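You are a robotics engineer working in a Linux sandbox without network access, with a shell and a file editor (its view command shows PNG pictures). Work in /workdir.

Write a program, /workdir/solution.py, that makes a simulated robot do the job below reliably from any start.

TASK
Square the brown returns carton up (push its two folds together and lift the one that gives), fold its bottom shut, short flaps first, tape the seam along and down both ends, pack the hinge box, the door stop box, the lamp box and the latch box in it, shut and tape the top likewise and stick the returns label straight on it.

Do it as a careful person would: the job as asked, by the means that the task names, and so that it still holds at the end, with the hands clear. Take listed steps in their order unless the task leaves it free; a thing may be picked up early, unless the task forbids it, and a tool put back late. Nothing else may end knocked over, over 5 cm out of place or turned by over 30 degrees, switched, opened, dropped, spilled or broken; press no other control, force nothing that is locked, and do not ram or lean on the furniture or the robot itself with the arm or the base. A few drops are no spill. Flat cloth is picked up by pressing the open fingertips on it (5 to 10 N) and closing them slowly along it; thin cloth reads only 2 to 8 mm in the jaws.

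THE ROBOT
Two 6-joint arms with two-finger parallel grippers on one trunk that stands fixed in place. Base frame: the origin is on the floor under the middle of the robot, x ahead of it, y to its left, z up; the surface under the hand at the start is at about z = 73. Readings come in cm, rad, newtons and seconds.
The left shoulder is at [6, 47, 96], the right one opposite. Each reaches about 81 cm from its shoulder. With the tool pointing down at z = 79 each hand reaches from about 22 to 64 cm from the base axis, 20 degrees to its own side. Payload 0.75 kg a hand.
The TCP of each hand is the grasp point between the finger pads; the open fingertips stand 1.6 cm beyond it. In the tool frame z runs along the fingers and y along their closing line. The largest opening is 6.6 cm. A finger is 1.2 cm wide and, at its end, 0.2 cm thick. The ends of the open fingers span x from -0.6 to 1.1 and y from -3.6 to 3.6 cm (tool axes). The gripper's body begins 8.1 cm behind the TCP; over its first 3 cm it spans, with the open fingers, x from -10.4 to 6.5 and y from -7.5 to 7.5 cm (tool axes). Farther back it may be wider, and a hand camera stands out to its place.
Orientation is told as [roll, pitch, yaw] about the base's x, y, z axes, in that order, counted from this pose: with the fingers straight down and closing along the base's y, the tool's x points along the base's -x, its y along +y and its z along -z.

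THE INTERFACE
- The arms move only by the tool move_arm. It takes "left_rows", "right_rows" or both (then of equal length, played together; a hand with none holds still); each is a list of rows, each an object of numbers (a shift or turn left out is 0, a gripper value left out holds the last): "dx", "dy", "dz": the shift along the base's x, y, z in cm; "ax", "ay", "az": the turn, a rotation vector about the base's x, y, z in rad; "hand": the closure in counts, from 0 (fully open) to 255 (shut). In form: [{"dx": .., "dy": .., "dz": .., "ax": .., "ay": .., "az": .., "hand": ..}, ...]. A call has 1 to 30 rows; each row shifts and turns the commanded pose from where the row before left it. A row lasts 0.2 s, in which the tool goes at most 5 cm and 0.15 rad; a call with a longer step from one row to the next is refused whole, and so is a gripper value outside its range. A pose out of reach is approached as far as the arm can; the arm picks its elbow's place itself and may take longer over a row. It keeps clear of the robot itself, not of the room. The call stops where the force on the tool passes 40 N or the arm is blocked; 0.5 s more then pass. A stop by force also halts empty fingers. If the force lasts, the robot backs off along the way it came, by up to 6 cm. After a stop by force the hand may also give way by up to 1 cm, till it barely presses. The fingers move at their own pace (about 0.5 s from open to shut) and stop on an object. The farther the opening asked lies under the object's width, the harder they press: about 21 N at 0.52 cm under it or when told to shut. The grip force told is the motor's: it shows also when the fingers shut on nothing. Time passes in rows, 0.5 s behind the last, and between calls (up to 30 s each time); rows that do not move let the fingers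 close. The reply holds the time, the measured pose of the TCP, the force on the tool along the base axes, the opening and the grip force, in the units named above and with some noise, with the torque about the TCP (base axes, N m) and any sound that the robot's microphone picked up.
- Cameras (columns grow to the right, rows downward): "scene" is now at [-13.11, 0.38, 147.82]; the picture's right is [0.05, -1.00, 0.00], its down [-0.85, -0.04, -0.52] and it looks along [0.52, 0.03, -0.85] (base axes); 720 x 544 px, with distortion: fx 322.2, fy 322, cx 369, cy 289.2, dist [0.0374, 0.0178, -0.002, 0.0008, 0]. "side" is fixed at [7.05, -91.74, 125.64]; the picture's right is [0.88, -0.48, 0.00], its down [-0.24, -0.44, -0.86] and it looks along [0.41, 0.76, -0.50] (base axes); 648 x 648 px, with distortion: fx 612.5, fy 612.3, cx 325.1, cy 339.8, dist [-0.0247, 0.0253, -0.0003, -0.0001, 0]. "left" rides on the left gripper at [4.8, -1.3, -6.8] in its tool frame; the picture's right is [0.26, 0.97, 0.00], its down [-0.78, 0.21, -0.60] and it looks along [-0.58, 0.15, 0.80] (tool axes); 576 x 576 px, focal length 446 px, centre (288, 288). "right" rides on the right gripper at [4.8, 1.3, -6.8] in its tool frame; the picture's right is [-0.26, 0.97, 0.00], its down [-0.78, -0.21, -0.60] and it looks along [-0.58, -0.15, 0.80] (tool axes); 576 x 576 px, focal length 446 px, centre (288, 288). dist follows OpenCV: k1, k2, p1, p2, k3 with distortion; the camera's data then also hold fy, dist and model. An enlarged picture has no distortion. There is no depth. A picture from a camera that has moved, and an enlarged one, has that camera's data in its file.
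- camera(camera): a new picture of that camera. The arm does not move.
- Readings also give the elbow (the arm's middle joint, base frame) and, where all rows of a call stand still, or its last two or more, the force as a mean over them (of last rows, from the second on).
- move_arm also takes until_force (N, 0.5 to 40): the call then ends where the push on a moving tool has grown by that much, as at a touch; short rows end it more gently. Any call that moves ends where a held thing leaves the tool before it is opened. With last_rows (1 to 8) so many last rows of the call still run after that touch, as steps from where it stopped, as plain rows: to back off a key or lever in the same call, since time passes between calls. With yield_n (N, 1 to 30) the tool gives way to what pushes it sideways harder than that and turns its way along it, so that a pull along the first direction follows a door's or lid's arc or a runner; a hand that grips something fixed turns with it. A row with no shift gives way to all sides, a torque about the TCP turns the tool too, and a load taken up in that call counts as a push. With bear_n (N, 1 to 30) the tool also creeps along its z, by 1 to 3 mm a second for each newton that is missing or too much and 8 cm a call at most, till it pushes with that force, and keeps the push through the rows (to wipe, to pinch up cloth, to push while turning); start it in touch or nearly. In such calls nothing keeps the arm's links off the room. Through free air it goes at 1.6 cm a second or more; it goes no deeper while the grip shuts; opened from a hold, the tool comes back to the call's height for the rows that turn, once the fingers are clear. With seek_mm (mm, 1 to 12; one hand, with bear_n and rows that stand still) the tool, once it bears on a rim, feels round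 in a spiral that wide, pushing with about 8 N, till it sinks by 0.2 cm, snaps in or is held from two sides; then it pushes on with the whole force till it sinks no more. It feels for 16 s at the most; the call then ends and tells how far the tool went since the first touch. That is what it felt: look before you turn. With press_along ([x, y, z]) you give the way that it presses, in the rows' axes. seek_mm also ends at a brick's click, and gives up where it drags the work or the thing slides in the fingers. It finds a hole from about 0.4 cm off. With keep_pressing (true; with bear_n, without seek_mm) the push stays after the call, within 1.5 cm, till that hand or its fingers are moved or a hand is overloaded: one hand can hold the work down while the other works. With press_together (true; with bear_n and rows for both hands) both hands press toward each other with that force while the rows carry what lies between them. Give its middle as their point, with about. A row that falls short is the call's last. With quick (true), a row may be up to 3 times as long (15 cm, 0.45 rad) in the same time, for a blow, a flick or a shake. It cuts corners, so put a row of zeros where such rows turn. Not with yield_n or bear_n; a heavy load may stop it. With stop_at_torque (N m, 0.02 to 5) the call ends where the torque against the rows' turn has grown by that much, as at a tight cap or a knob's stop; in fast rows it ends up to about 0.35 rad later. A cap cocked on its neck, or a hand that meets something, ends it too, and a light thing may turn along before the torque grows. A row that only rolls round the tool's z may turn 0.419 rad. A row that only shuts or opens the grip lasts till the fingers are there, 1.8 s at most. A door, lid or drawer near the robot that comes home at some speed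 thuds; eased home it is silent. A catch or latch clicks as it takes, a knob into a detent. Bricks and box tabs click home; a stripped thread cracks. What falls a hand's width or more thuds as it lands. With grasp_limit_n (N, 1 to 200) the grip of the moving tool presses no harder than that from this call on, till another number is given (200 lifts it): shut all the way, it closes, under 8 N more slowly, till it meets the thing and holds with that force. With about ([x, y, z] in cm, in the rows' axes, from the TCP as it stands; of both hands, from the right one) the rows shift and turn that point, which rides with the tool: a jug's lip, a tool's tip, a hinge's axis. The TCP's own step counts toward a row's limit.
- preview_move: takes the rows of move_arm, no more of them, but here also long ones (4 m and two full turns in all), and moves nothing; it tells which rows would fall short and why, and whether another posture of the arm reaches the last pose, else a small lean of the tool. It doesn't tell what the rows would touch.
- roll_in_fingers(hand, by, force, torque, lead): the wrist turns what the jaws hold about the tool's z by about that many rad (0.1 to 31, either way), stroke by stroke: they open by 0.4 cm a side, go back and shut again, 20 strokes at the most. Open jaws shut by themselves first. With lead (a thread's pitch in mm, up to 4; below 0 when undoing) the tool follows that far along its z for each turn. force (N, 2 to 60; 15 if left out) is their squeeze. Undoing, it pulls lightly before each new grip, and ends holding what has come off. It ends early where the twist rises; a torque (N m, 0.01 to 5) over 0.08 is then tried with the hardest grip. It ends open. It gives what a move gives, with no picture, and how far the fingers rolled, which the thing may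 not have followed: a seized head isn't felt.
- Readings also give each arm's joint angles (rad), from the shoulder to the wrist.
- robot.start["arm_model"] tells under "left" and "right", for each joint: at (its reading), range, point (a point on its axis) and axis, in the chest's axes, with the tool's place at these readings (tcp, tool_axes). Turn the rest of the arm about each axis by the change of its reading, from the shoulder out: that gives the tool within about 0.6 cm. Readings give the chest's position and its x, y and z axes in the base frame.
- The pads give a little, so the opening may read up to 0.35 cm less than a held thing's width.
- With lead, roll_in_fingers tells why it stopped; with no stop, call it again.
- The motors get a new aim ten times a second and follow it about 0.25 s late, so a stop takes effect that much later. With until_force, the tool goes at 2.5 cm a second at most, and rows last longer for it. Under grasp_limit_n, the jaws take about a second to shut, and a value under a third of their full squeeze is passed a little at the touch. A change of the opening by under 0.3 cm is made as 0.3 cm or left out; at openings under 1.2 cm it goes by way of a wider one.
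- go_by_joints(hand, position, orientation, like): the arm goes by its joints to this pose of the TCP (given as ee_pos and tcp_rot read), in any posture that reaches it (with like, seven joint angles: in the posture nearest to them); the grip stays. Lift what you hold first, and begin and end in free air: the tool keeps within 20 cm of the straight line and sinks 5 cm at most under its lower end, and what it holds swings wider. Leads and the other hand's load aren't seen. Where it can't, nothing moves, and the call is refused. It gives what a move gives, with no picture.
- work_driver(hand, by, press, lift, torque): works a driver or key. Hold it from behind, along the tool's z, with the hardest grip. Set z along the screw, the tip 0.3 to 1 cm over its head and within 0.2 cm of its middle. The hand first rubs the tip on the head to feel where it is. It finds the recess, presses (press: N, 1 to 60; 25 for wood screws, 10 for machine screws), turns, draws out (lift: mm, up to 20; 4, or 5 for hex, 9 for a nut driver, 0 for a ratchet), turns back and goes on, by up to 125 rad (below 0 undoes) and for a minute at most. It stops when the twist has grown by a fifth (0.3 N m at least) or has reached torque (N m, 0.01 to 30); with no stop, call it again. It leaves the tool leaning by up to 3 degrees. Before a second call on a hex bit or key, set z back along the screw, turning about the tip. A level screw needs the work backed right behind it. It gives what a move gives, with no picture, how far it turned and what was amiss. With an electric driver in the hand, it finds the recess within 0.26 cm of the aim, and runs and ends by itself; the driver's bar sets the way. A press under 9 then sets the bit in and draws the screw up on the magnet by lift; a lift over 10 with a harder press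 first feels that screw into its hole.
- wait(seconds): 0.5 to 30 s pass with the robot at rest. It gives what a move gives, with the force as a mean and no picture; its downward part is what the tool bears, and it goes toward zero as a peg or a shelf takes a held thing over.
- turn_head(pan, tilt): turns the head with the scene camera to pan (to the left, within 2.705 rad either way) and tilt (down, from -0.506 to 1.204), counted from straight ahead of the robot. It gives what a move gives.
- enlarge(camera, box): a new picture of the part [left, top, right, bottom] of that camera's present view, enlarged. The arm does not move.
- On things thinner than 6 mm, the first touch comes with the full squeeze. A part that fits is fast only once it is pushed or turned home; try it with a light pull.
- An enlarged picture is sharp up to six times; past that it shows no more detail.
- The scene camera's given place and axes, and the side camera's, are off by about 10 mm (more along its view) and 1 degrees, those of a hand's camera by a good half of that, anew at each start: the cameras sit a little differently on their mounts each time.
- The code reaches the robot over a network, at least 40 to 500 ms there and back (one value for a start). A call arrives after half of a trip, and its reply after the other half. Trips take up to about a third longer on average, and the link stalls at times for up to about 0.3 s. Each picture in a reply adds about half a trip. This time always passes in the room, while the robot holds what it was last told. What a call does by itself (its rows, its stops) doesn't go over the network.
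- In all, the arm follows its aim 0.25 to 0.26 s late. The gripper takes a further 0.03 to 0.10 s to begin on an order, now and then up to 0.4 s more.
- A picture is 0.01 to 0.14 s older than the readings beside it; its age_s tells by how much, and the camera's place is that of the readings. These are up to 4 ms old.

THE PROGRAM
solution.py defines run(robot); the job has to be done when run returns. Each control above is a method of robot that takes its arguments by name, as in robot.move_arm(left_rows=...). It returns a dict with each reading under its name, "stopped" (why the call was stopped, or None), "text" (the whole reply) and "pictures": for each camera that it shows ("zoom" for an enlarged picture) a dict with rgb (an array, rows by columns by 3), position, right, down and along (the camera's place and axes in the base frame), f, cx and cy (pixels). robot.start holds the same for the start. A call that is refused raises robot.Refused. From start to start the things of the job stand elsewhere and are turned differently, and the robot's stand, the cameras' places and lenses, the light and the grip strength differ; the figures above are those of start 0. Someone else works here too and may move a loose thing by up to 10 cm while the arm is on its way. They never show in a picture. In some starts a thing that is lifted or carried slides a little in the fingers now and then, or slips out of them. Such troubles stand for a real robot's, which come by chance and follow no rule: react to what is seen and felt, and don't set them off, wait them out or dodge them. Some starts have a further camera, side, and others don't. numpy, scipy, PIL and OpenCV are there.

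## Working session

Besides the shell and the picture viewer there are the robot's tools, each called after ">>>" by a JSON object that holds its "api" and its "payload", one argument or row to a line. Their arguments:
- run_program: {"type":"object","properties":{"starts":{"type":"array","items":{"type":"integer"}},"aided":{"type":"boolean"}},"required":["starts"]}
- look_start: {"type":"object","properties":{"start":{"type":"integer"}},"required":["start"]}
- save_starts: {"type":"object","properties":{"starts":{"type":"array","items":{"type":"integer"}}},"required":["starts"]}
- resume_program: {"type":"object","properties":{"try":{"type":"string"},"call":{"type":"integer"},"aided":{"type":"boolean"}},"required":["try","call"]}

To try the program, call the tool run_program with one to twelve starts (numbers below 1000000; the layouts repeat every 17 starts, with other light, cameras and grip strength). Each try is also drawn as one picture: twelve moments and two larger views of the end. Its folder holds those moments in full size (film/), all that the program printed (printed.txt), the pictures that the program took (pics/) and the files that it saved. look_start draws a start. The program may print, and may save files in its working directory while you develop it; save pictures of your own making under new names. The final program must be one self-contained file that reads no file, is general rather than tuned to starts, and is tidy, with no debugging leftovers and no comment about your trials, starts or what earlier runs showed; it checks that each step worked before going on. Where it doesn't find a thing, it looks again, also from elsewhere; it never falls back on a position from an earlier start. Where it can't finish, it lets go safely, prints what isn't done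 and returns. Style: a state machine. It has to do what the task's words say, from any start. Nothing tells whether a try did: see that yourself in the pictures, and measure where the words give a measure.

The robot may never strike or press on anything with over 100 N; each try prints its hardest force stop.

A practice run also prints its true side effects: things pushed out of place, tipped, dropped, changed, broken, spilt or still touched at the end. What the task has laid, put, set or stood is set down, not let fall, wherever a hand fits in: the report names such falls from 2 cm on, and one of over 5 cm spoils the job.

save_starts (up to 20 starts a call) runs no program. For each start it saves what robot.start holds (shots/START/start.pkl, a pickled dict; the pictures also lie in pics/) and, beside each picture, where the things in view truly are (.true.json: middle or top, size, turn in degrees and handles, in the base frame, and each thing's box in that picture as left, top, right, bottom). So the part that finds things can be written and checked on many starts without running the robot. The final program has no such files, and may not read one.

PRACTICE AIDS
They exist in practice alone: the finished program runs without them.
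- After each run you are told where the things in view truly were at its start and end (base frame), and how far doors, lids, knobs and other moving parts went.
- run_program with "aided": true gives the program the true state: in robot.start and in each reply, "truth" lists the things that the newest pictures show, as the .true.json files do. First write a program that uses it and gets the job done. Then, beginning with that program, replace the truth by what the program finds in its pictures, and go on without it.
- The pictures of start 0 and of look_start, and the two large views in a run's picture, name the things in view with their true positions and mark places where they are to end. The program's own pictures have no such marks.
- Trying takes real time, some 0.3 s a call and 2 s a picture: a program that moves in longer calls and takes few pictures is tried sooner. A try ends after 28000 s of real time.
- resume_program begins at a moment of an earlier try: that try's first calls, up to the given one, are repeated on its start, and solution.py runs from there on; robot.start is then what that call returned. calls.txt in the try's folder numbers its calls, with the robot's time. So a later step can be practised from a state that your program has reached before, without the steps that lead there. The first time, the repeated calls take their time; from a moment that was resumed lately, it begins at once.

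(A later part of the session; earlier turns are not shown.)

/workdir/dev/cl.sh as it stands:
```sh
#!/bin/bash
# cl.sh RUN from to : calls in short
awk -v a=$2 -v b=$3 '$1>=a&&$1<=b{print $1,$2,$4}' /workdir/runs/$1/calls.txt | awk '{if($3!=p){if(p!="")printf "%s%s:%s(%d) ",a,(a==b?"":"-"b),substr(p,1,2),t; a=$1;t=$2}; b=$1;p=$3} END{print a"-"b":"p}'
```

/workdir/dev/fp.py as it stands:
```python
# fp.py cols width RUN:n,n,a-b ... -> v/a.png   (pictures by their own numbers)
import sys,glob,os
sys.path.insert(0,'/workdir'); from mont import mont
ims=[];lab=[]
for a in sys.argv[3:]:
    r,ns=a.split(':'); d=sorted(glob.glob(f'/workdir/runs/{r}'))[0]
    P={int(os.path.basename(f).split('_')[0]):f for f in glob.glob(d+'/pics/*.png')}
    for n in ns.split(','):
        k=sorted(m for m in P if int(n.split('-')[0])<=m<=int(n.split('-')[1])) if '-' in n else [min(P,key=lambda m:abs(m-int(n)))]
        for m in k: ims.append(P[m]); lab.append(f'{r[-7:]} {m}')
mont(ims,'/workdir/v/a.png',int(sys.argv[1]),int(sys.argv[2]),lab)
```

View /workdir/v/b.png

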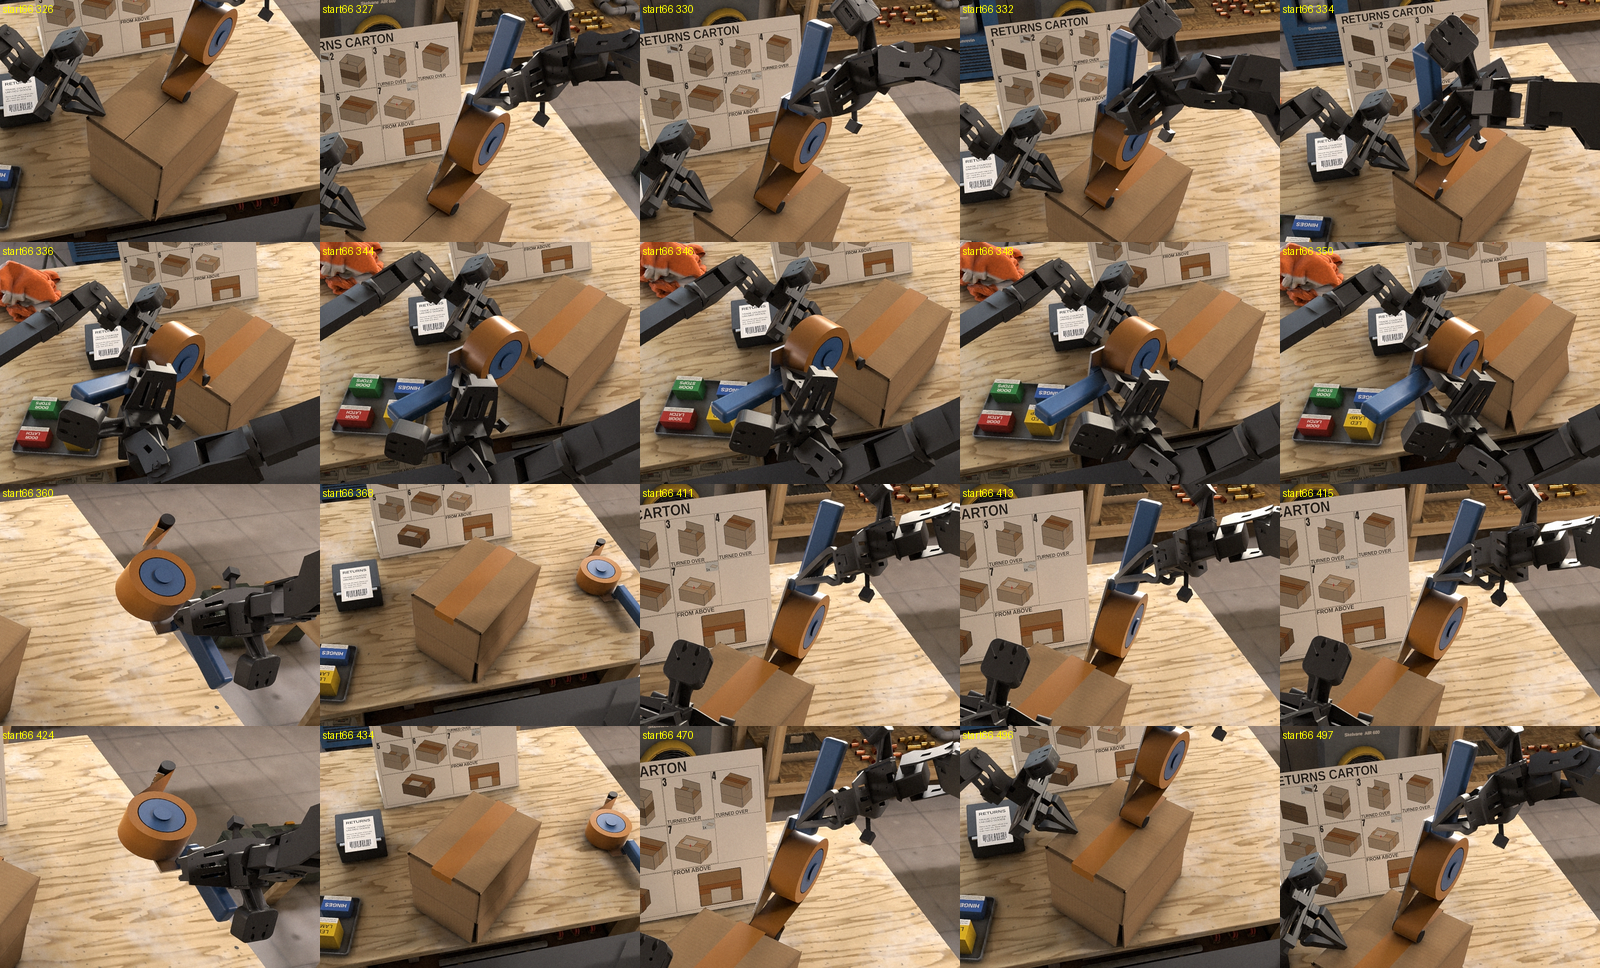

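```bash
cd /workdir; dev/cl.sh 117_start55 470 640; ls runs/117_start55/pics | grep "zoom.png" | cut -d_ -f1 | sort -n | awk '$1>480 && $1<700' | tr '\n' ' '
```

```text
470-472:mo(798) 473-474:en(802) 475:mo(805) 476-477:go(807) 478:en(810) 479-489:mo(812) 490-491:en(836) 492:mo(839) 493:en(840) 494-498:mo(842) 499-500:en(853) 501-503:mo(856) 504:en(861) 505:mo(864) 506-507:en(864) 508-509:mo(868) 510-512:go(871) 513-515:mo(876) 516-517:en(880) 518-519:mo(882) 520:en(886) 521:mo(890) 522:en(891) 523:mo(895) 524:en(895) 525:mo(899) 526:en(900) 527-534:mo(903) 535-536:go(924) 537-538:mo(933) 539:en(937) 540-543:mo(939) 544-545:go(948) 546-547:en(951) 548-549:go(954) 550:ca(956) 551-552:go(958) 553-554:en(961) 555:mo(964) 556-557:go(967) 558:en(969) 559-560:mo(975) 561-563:go(978) 564:en(983) 565:mo(985) 566:go(989) 567:mo(991) 568-570:go(993) 571:en(998) 572-576:mo(1000) 577-580:go(1017) 581:en(1025) 582:mo(1027) 583-585:go(1030) 586:en(1034) 587-589:mo(1036) 590-591:go(1046) 592-601:en(1049) 602:mo(1060) 603-605:go(1063) 606:en(1067) 607-609:mo(1069) 610-611:go(1079) 612-640:enlarge
483 500 502 511 518 522 527 528 533 545 546 548 555 556 560 562 563 572 573 576 578 580 583 596 604 605 611 612 616 622 630 640 645 652 653 654 655 656 657 658 659 660 661 666 672 673 674 675 676 677 678 679 680 681 682 683 684 685 686 687 688 690 691 692 693 694 695 696 697 698 699 
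```

```bash
cd /workdir; python3 dev/fp.py 5 320 117_start55:616,622,630,640,645,652,661,666,672,673,674,675,676,677,678; tail -5 runs/117_start55/calls.txt
```

```text
757 1286.0 s enlarge
758 1287.0 s enlarge
759 1287.7 s enlarge
760 1288.5 s enlarge
761 1289.2 s enlarge
```

View /workdir/v/a.png

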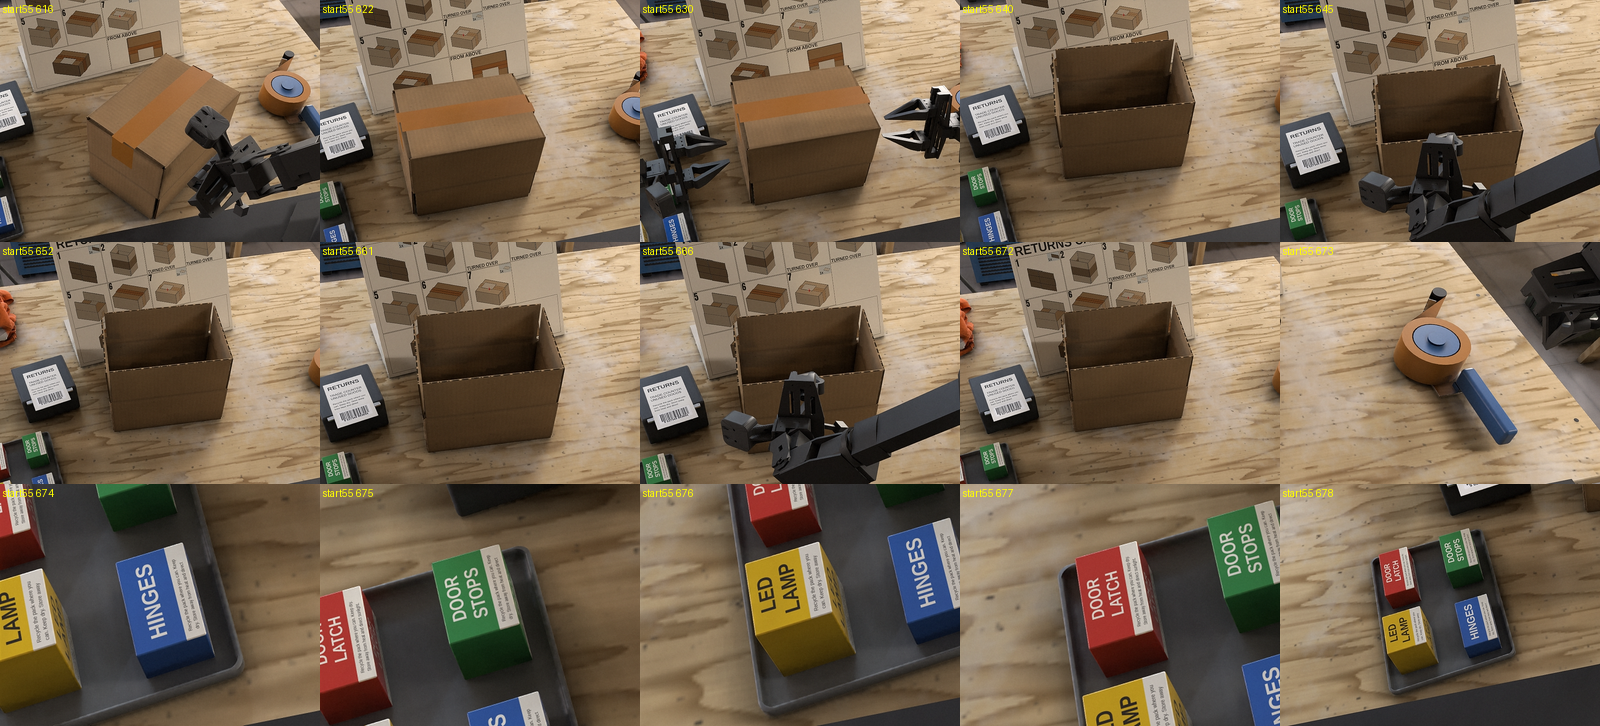

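```bash
cd /workdir; sed -n '/^class Sight/,$p' src/d_fit.py; sed -n '/^class Carton(/,/^def gun_blocks/p' src/c_things.py; cat dev/w4.py | head -50; ls runs/117_start55/pics | grep "^640"; cat runs/117_start55/pics/640_zoom.json | head -c 700
```

```text
class Sight:
    """A picture's colours, counted from those of the bench, and where the robot is in the way."""

    def __init__(self, view, tint, card, balls, carton=None):
        small = cv2.resize(view.rgb, None, fx=0.5, fy=0.5, interpolation=cv2.INTER_AREA)
        self.view = view = View(small, view.pose, view.f / 2, (view.centre - 0.5) / 2)
        red, warm, light = cv2.split(hues(blur(small, 0.8)) - tint)
        blue, lime = ramp(-warm, 0.33, 0.43), ramp(warm - 2 * red, 0.35, 0.6)
        grey = np.maximum(ramp(-warm, 0.1, 0.18) * ramp(-red, -0.1, 0) * (1 - blue), ramp(-light, 1.5, 1.8))
        self.shades = {
            "blue": blue, "green": lime * (red < -0.12), "yellow": lime * (red > -0.12), "grey": grey,
            "red": ramp(red - warm, 0.3, 0.55), "shadow": ramp(-light, 0.7, 1),
            "white": grey * ramp(light, -0.15, 0.15), "dark": grey * ramp(-light, 0, 0.2),
            "orange": ramp(red + 0.11 * np.minimum(light, -0.3), card + 0.02, card + 0.07) * (light > -1.4) * (warm > 0),
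            "brown": ramp(red + 0.05 * np.clip(light + 0.4, 0, 0.5) - min(card, 0.125), -0.06, -0.02),
            "dim": ramp(-light, 1.25, 1.4), "sheen": ramp(red - warm / 3, 0.05, 0.08) * ramp(light, -0.2, -0.1)}
        self.vivid = sum(self.shades[colour] for colour in BOX_COLOURS.values()) > 0.5
        self.hues, self.dim = np.dstack([red, warm, light]), light < -2.2
        screen = np.zeros(small.shape[:2], np.uint8)
        for centre, radius in zip(*balls):
            depth = view.pose.local(centre)[2]
            if depth > 5:
                cv2.circle(screen, view.pixels(centre).astype(int), int(view.f * (1.2 * radius + 1) / depth), 1, -1)
        if view.pose.local(LEDGE)[:, 2].min() > 5:
            cv2.fillConvexPoly(screen, view.pixels(LEDGE).astype(np.int32), 1)
        metal = (red < -0.065) | (warm < -0.1) | (red < 0.04) & (light < -0.9)
        self.hidden = widen((screen > 0) & metal & ~self.vivid, 2)
        if carton is not None and view.pose.local(outline(carton.blocks()))[:, 2].min() > 3:
            cv2.fillConvexPoly(screen, cv2.convexHull(view.pixels(outline(carton.blocks())).astype(np.int32)), 2)
            self.hidden |= (screen == 2) & (self.shades["orange"] < 0.5) & ~self.vivid & ~metal

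    def edges(self, where):
        """How clear an edge each pixel lies on, as a vector at twice the angle of its normal."""
        logs = np.log(blur(self.view.rgb, 0.6) + 12)
        channels = np.stack([logs.mean(-1), 2.5 * blur(logs[..., 0] - logs[..., 1], 0.7)], -1)
        dy, dx = np.gradient(channels, axis=(0, 1))
        a, b, energy = (blur(v.sum(-1), 0.6) for v in (dx * dx - dy * dy, 2 * dx * dy, dx * dx + dy * dy))
        return np.stack([a, b], -1) * (blur(widen(where, 3), 1) / (2.5 * blur(energy, 2.5) + 0.03 ** 2))[..., None]


class Tally(NamedTuple):
    """For each shape: its colours' votes, its area in view, its cm of edge found and in view, its whole area."""
    votes: np.ndarray
    area: np.ndarray
    found: np.ndarray
    length: np.ndarray
    whole: float = 0.0

    @property
    def worth(self):
        return 0.4 * self.votes + self.found - 0.2 * self.length

    @property
    def quality(self):
        """From about 0 for a shape that is not there to 1 for one whose colours and edges all show."""
        return float(min(self.votes[0] / (self.area[0] + 3), 1.3 * self.found[0] / (self.length[0] + 3)))


class Fit:
    """Scores shapes by the edges found along their lines, and by the votes of the pixels that their faces cover."""

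    def __init__(self, sight, where, unseen, rng):
        self.view, self.rng = sight.view, rng
        maps = np.dstack([sight.edges(where), ~unseen])
        self.maps = {sigma: blur(maps, sigma) * np.float32([*[np.hypot(1, sigma / 1.2) ** 0.7] * 2, 1]) for sigma in SIGMAS}

    def scale(self, points):
        return self.view.f / self.view.pose.local(points)[..., 2].mean()

    def support(self, points, steps, weights, sigma):
        """The cm of edge found, and the cm in view, along short steps at the points of each shape."""
        pixels = self.view.pixels(points)
        dx, dy = np.moveaxis(self.view.pixels(points + steps) - pixels, -1, 0)
        a, b, seen = np.moveaxis(sample(self.maps[sigma], pixels), -1, 0)
        length = np.hypot(dx, dy) + 1e-6
        weights = weights * seen * length / self.scale(points)
        return (weights * (a * (dy * dy - dx * dx) - 2 * b * dx * dy) / length ** 2).sum(-1), weights.sum(-1)

    def climb(self, score, start, spread, sigmas, count):
        """Draws trials round a guess and closes in on the best ones."""
        free = np.flatnonzero(spread)
        best, mean, shape = start, start, np.diag(np.asarray(spread, float)[free] ** 2)
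        for sigma in sigmas:
            trials = np.tile(mean, (count, 1))
            trials[2:, free] += self.rng.normal(size=(count - 2, len(free))) @ np.linalg.cholesky(shape).T
            trials[1] = best
            elite = trials[np.argsort(-score(trials, sigma))[:count // 7]]
            steps = (elite - mean)[:, free]
            best, mean = elite[0], elite.mean(0)
            shape = 0.25 * shape + 0.75 * (0.5 * steps.T @ steps / len(steps) + 0.5 * np.cov(steps.T))
        return best


def unlikeliness(off, doubts):
    return np.log1p((off / (np.asarray(doubts) + 1e-6)) ** 2 / 2).sum(-1)


class CartonFit(Fit):
    def __init__(self, sight, rng):
        brown, covered = sight.shades["brown"], sight.shades["orange"] > 0.5
        super().__init__(sight, blur(brown, 1.5) > 0.6, sight.hidden | widen(covered | sight.vivid, 3), rng)
        sure = ~(sight.hidden | covered | sight.vivid | sight.dim | (sight.shades["white"] > 0.5))
        self.votes = cv2.resize(np.float32(np.dstack([(2 * brown - 1) * sure, sure])), None, fx=0.5, fy=0.5,
                                interpolation=cv2.INTER_AREA)

    def cover(self, faces):
        """The votes and the area, in square cm, under each carton's faces."""
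        sums = []
        for polygons in np.round((self.view.pixels(faces) / 2 - 0.25) * 16).astype(np.int32):
            mask = np.zeros(self.votes.shape[:2], np.uint8)
            for polygon in polygons:
                cv2.fillConvexPoly(mask, polygon, 1, cv2.LINE_8, 4)
            sums.append(np.array(cv2.mean(self.votes, mask)[:2]) * cv2.countNonZero(mask))
        return np.transpose(sums) * (2 / self.scale(faces)) ** 2

    def tally(self, cartons, sigma, count=6):
        """The panels may hide one another's edges, and a fold shows as an edge only as far as it is bent."""
        middles, frames = carton_panels(cartons)
        weights = np.ones((len(cartons), 12, 4))
        weights[:, :4, 1::2], weights[:, 4:, 0] = 0.5, 0
        weights[:, :4, 2], weights[:, :4, 0] = ramp(abs(cartons[:, 5:9]), 0, 40), ramp(abs(cartons[:, 9:]), 0, 40)
        facing = (frames[..., 2] * unit(self.view.pose.p - middles)).sum(-1)
        middles = middles + frames[..., 2] * (CARD / 4 * np.clip(4 * facing, -1, 1))[..., None]
        weights[..., 1:] *= ramp(abs(facing), 0.02, 0.16)[..., None]
        corners = middles[..., None, :] + (CORNERS * PANEL_HALVES[:, None, :2]) @ np.swapaxes(frames[..., :2], -1, -2)
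        steps = np.repeat((np.roll(corners, -1, -2) - corners)[..., None, :] / count, count, -2)
        points = (corners[..., None, :] + (np.arange(count)[:, None] + 0.5) * steps).reshape(len(cartons), -1, 3)
        weights = np.repeat(weights.reshape(len(cartons), -1), count, -1)
        used = weights.any(0)
        points, steps, weights = points[:, used], steps.reshape(points.shape)[:, used], weights[:, used]
        into = np.float32(np.swapaxes(frames, -1, -2))
        eye = into @ np.float32(self.view.pose.p - middles)[..., None]
        rays = into @ np.swapaxes(np.float32(points - self.view.pose.p), -1, -2)[:, None]
        behind = (eye[..., 2, :] + rays[..., 2, :]) * np.sign(eye[..., 2, :]) < -0.28
        share = -eye[..., 2, :] / np.where(behind, rays[..., 2, :], 1)
        for axis in (0, 1):
            behind &= abs(eye[..., axis, :] + share * rays[..., axis, :]) < np.float32(PANEL_HALVES[:, axis, None])
        return Tally(*self.cover(corners), *self.support(points, steps, weights * ~behind.any(1), sigma))

    def refine(self, guess, doubts):
        """The carton that fits best, where each of its numbers may be off by about its doubt, and its tally."""
        guess = np.array(guess)

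        def score(cartons, sigma):
            crossed = np.minimum(cartons[:, 5:7].max(1) - 20, 82 - cartons[:, 7:9].min(1))
            impossible = np.maximum([crossed, cartons[:, 5:7].max(1) - 91, 2 * (2 - cartons[:, 4])], 0).sum(0)
            return self.tally(cartons, sigma).worth - 2 * impossible - 8 * unlikeliness(cartons - guess, doubts)

        best = self.climb(score, guess, doubts * (np.arange(13) < 5), [COARSE] * 6, 120)
        for sigma, spread in ((MEDIUM, [0.6, 0.6, 2, 2, 2] + [4] * 8), (FINE, [0.15, 0.15, 0.5, 0.7, 0.7] + [1.5] * 8)):
            for flap in 5 + np.flatnonzero(doubts[5:]):
                trials = np.tile(best, (70, 1))
                trials[1:, flap] = np.linspace(-30, 140, 69)
                best = trials[np.argmax(score(trials, MEDIUM))]
            best = self.climb(score, best, np.minimum(doubts, spread), [sigma] * 6, 120)
        return Carton(*best), self.tally(best[None], FINE)
class Carton(NamedTuple):
    """The tube's middle and turn, its corner angle, and the flaps at the end being worked on and at the other end.

    Its axes are e (along the long walls, to the right), m (from the near wall to the far one) and u (toward the end
    being worked on). At roll 0 that end is up, at roll 90 it faces the robot. A flap is shut at 90.
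    """
    x: float
    y: float
    yaw: float
    roll: float = 0.0
    corner: float = 90.0
    near: float = 0.0
    far: float = 0.0
    left: float = 0.0
    right: float = 0.0
    other_near: float = 0.0
    other_far: float = 0.0
    other_left: float = 0.0
    other_right: float = 0.0

    @property
    def pose(self):
        return Pose(carton_panels(np.array(self))[0][:4].mean(0), turn(Z, self.yaw) @ turn(X, self.roll))

    @property
    def e(self):
        return heading(self.yaw)

    @property
    def m(self):
        return heading(self.yaw + 90)

    @property
    def lid(self):
        """The frame in the middle of the working end, level with the hinges of its long flaps."""
        return self.pose @ Pose(WALL[0] / 2 * Z, np.eye(3))

    def but(self, **changes):
        return self._replace(**changes)

    def toward(self, other, share):
        return Carton(*np.array(self) + share * (np.array(other) - self))

    def at_place_of(self, other):
        return self.but(x=other.x, y=other.y, yaw=other.yaw)

    def lies_at(self, other, distance, angle):
        return np.hypot(self.x - other.x, self.y - other.y) < distance and abs(self.yaw - other.yaw) < angle

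    def pushed(self, side, along, distance):
        """The places that the standing carton slides through when a wall is pushed at a point along it."""
        way = [self]
        for _ in range(6):
            now, wall = way[-1], way[-1].wall(side)
            lever = np.cross(wall.R[:, 2], wall.at((along, 0, 0)) - now.pose.p)[2]
            step = distance / 6 / (1 + (lever / SPREAD) ** 2)
            way.append(now.but(x=now.x - step * wall.R[0, 2], y=now.y - step * wall.R[1, 2],
                               yaw=now.yaw + np.degrees(step * lever / SPREAD ** 2)))
        return way

    def turned_over(self):
        return Carton(self.x, self.y, self.yaw, wrap(self.roll + 180), 180 - self.corner, self.other_far,
                      self.other_near, self.other_left, self.other_right, self.far, self.near, self.left, self.right)

    def blocks(self):
        return [Block(Pose(p, R), half) for p, R, half in zip(*carton_panels(np.array(self)), PANEL_HALVES)]

    def wall(self, side):
        return self.blocks()[side].pose

    def flap(self, side):
        return self.blocks()[4 + side].pose


def carton_panels(v):
    """Middles and axes (along, across, outward) of the 4 walls and 8 flaps, for one carton or many, on the bench."""
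    c, s, zero = cos(v[..., 4]), sin(v[..., 4]), np.zeros_like(v[..., 4])
    d, side = np.stack([c, s, zero], -1), np.stack([-s, c, zero], -1)
    e, m, u = (np.broadcast_to(a, d.shape) for a in (X, Y, Z))
    along, out, up = np.stack([e, e, d, d], -2), np.stack([-m, m, side, -side], -2), np.stack([u] * 4, -2)
    wall = np.stack([-WIDE * d, WIDE * d, -LONG * e, LONG * e], -2) / 2 + CARD / 2 * out
    middles, frames = [wall], [np.stack([along, up, out], -1)]
    for end, angle in ((up, v[..., 5:9, None]), (-up, v[..., 9:13, None])):
        across = cos(angle) * end - sin(angle) * out
        middles.append(wall + WALL[:, None] / 2 * end + FLAP / 2 * across)
        frames.append(np.stack([along, across, cos(angle) * out + sin(angle) * end], -1))
    R = spin(2, np.radians(v[..., 2])) @ spin(0, np.radians(v[..., 3]))
    middles, frames = np.concatenate(middles, -2) @ np.swapaxes(R, -1, -2), R[..., None, :, :] @ np.concatenate(frames, -3)
    lowest = (middles[..., 2] - (abs(frames[..., 2, :]) * PANEL_HALVES).sum(-1)).min(-1)
    return middles + np.stack([v[..., 0], v[..., 1], BENCH - lowest], -1)[..., None, :], frames


BOXES = {"hinge box": (6.4, 4.0, 3.0), "door stop box": (6.0, 4.0, 4.0), "lamp box": (5.0, 4.4, 5.8),
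         "latch box": (6.6, 3.6, 3.4)}
BOX_COLOURS = dict(zip(BOXES, ("blue", "green", "yellow", "red")))
TRAY, TRAY_FLOOR = (20.0, 15.0, 1.2), 0.4
FEEDER, LABEL, LABEL_AHEAD = (11.8, 12.0, 7.5), (11.4, 7.6), 2.6

# The tape gun's frame lies in the middle of its handle: x toward the head, y to the side of the roll.
GUN_HEIGHT, GUN_WEIGHT, GUN_MIDDLE = 2.9, 4.0, np.array([11.5, 1.8, 0])
ROLL, ROLL_RADIUS = np.array([13.1, 2.8, 0]), 5.4
ROLLER, ROLLER_RADIUS = np.array([23.5, -3.3, 0]), 1.2
GUN_BALLS = np.array([(-4.5, 0, 0, 1.9), (-1.5, 0, 0, 1.9), (*ROLL, 5.9), (19.5, -1, 0, 3), (22.8, -2.4, 1.4, 2),
                      (22.8, -2.4, -1.4, 2)])


def standing(foot, size):
    """The block of a thing that stands on the origin of its frame."""
    return Block(foot.shifted(size[2] / 2 * Z), np.array(size) / 2)


def tray_under(boxes):
    """Where to look for the tray in which the boxes stand side by side."""
    yaw = azimuth(sum(heading(2 * azimuth(box.pose.R[:, 0])) for box in boxes)) / 2
    return Pose(level(np.mean([box.pose.p for box in boxes], 0)) + BENCH * Z, turn(Z, yaw))


def gun_blocks(gun):
exec(open('/workdir/dev/off.py').read())
def thaw2(r,state,nth=0):
    j,T=thaw(r,state,nth); SHOULDER.update({h:SHOULDER_AS_TOLD[h]+j.arms.shift[h] for h in HANDS}); return j
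def shot(r,n): return [s for s in pk(rundir(r)+'/shots.pkl') if s['n']==n][0]
if __name__=='__main__':
  for r,n,k in (('099_start0',890,1),('099_start8',1019,-5)):
    j=thaw2(r,'tape_left_end',-1); a=j.arms; a.reply=shot(r,n)['reply']; c=j.carton
    print(r,'steady',c.lid.local(a.pose(LEFT).at(1.6*Z)),a.posture(LEFT),a.force(LEFT))
    q=nearest_posture(LEFT,raised(LEFT,a.pose(LEFT),6,a.posture(LEFT)),a.posture(LEFT)); print(' risen',c.lid.local(forward(LEFT,q).at(1.6*Z)),q)
    J=[x for x in pk(rundir(r)+'/states.pkl') if x[0]=='recover']; 
    for i,x in enumerate(J):
        if x[1]>n: break
    j2=thaw2(r,'recover',i); b=j2.arms
    for h in HANDS: print(' after',h,b.pose(h).p,c.lid.local(b.pose(h).at(1.6*Z)),b.posture(h),b.force(h))
    print(' park',inverse(LEFT,PARK[LEFT]))
640_zoom.json
640_zoom.png
{"position": [-12.39, -1.69, 148.81], "right": [-0.2002, -0.9797, 0.0], "down": [-0.7679, 0.1569, -0.621], "along": [0.6085, -0.1244, -0.7838], "f": 1029.4, "cx": 329.3, "cy": 338.8, "age_s": 0.027}
```

```bash
cd /workdir; sed -n 1,40p dev/off.py | cut -c1-220; ls -d runs/1[01][0-9]_start* | while read d; do [ -f $d/log.txt ] && grep -q "== set_upright" $d/log.txt && echo -n "${d#runs/} "; done
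```

```text
# offline: load the program's modules with a stub robot
import glob,pickle,os,sys,tempfile
os.chdir(tempfile.mkdtemp())
exec(''.join(open(f).read() for f in sorted(glob.glob('/workdir/src/*.py'))))
print=builtins.print
def shots(s):
    import json
    T={}
    for f in glob.glob(f'/workdir/shots/{s}/pics/*.true.json'):
        for t in json.load(open(f))['things']: T[t['name'].replace('brown returns carton','C')]=t
    return T
class Stub:
    class Refused(Exception): pass
    def __init__(s,n=0): s.start=pickle.load(open(f'/workdir/shots/{n}/start.pkl','rb'))
def pk(path):
    L=[]
    with open(path,'rb') as f:
        while True:
            try: L.append(pickle.load(f))
            except EOFError: return L
def rundir(r): return [d for d in sorted(glob.glob('/workdir/runs/*')) if os.path.basename(d).startswith(r)][0]
def thaw(r,state,nth=0):
    name,n,T,data=pickle.loads([x for x in pk(rundir(r)+'/states.pkl') if x[0]==state][nth][2])
    j=Job.__new__(Job); j.__dict__=_thaw(data); return j,T
104_start12 104_start17 104_start19 104_start20 104_start21 104_start22 104_start24 104_start27 104_start28 104_start30 
```

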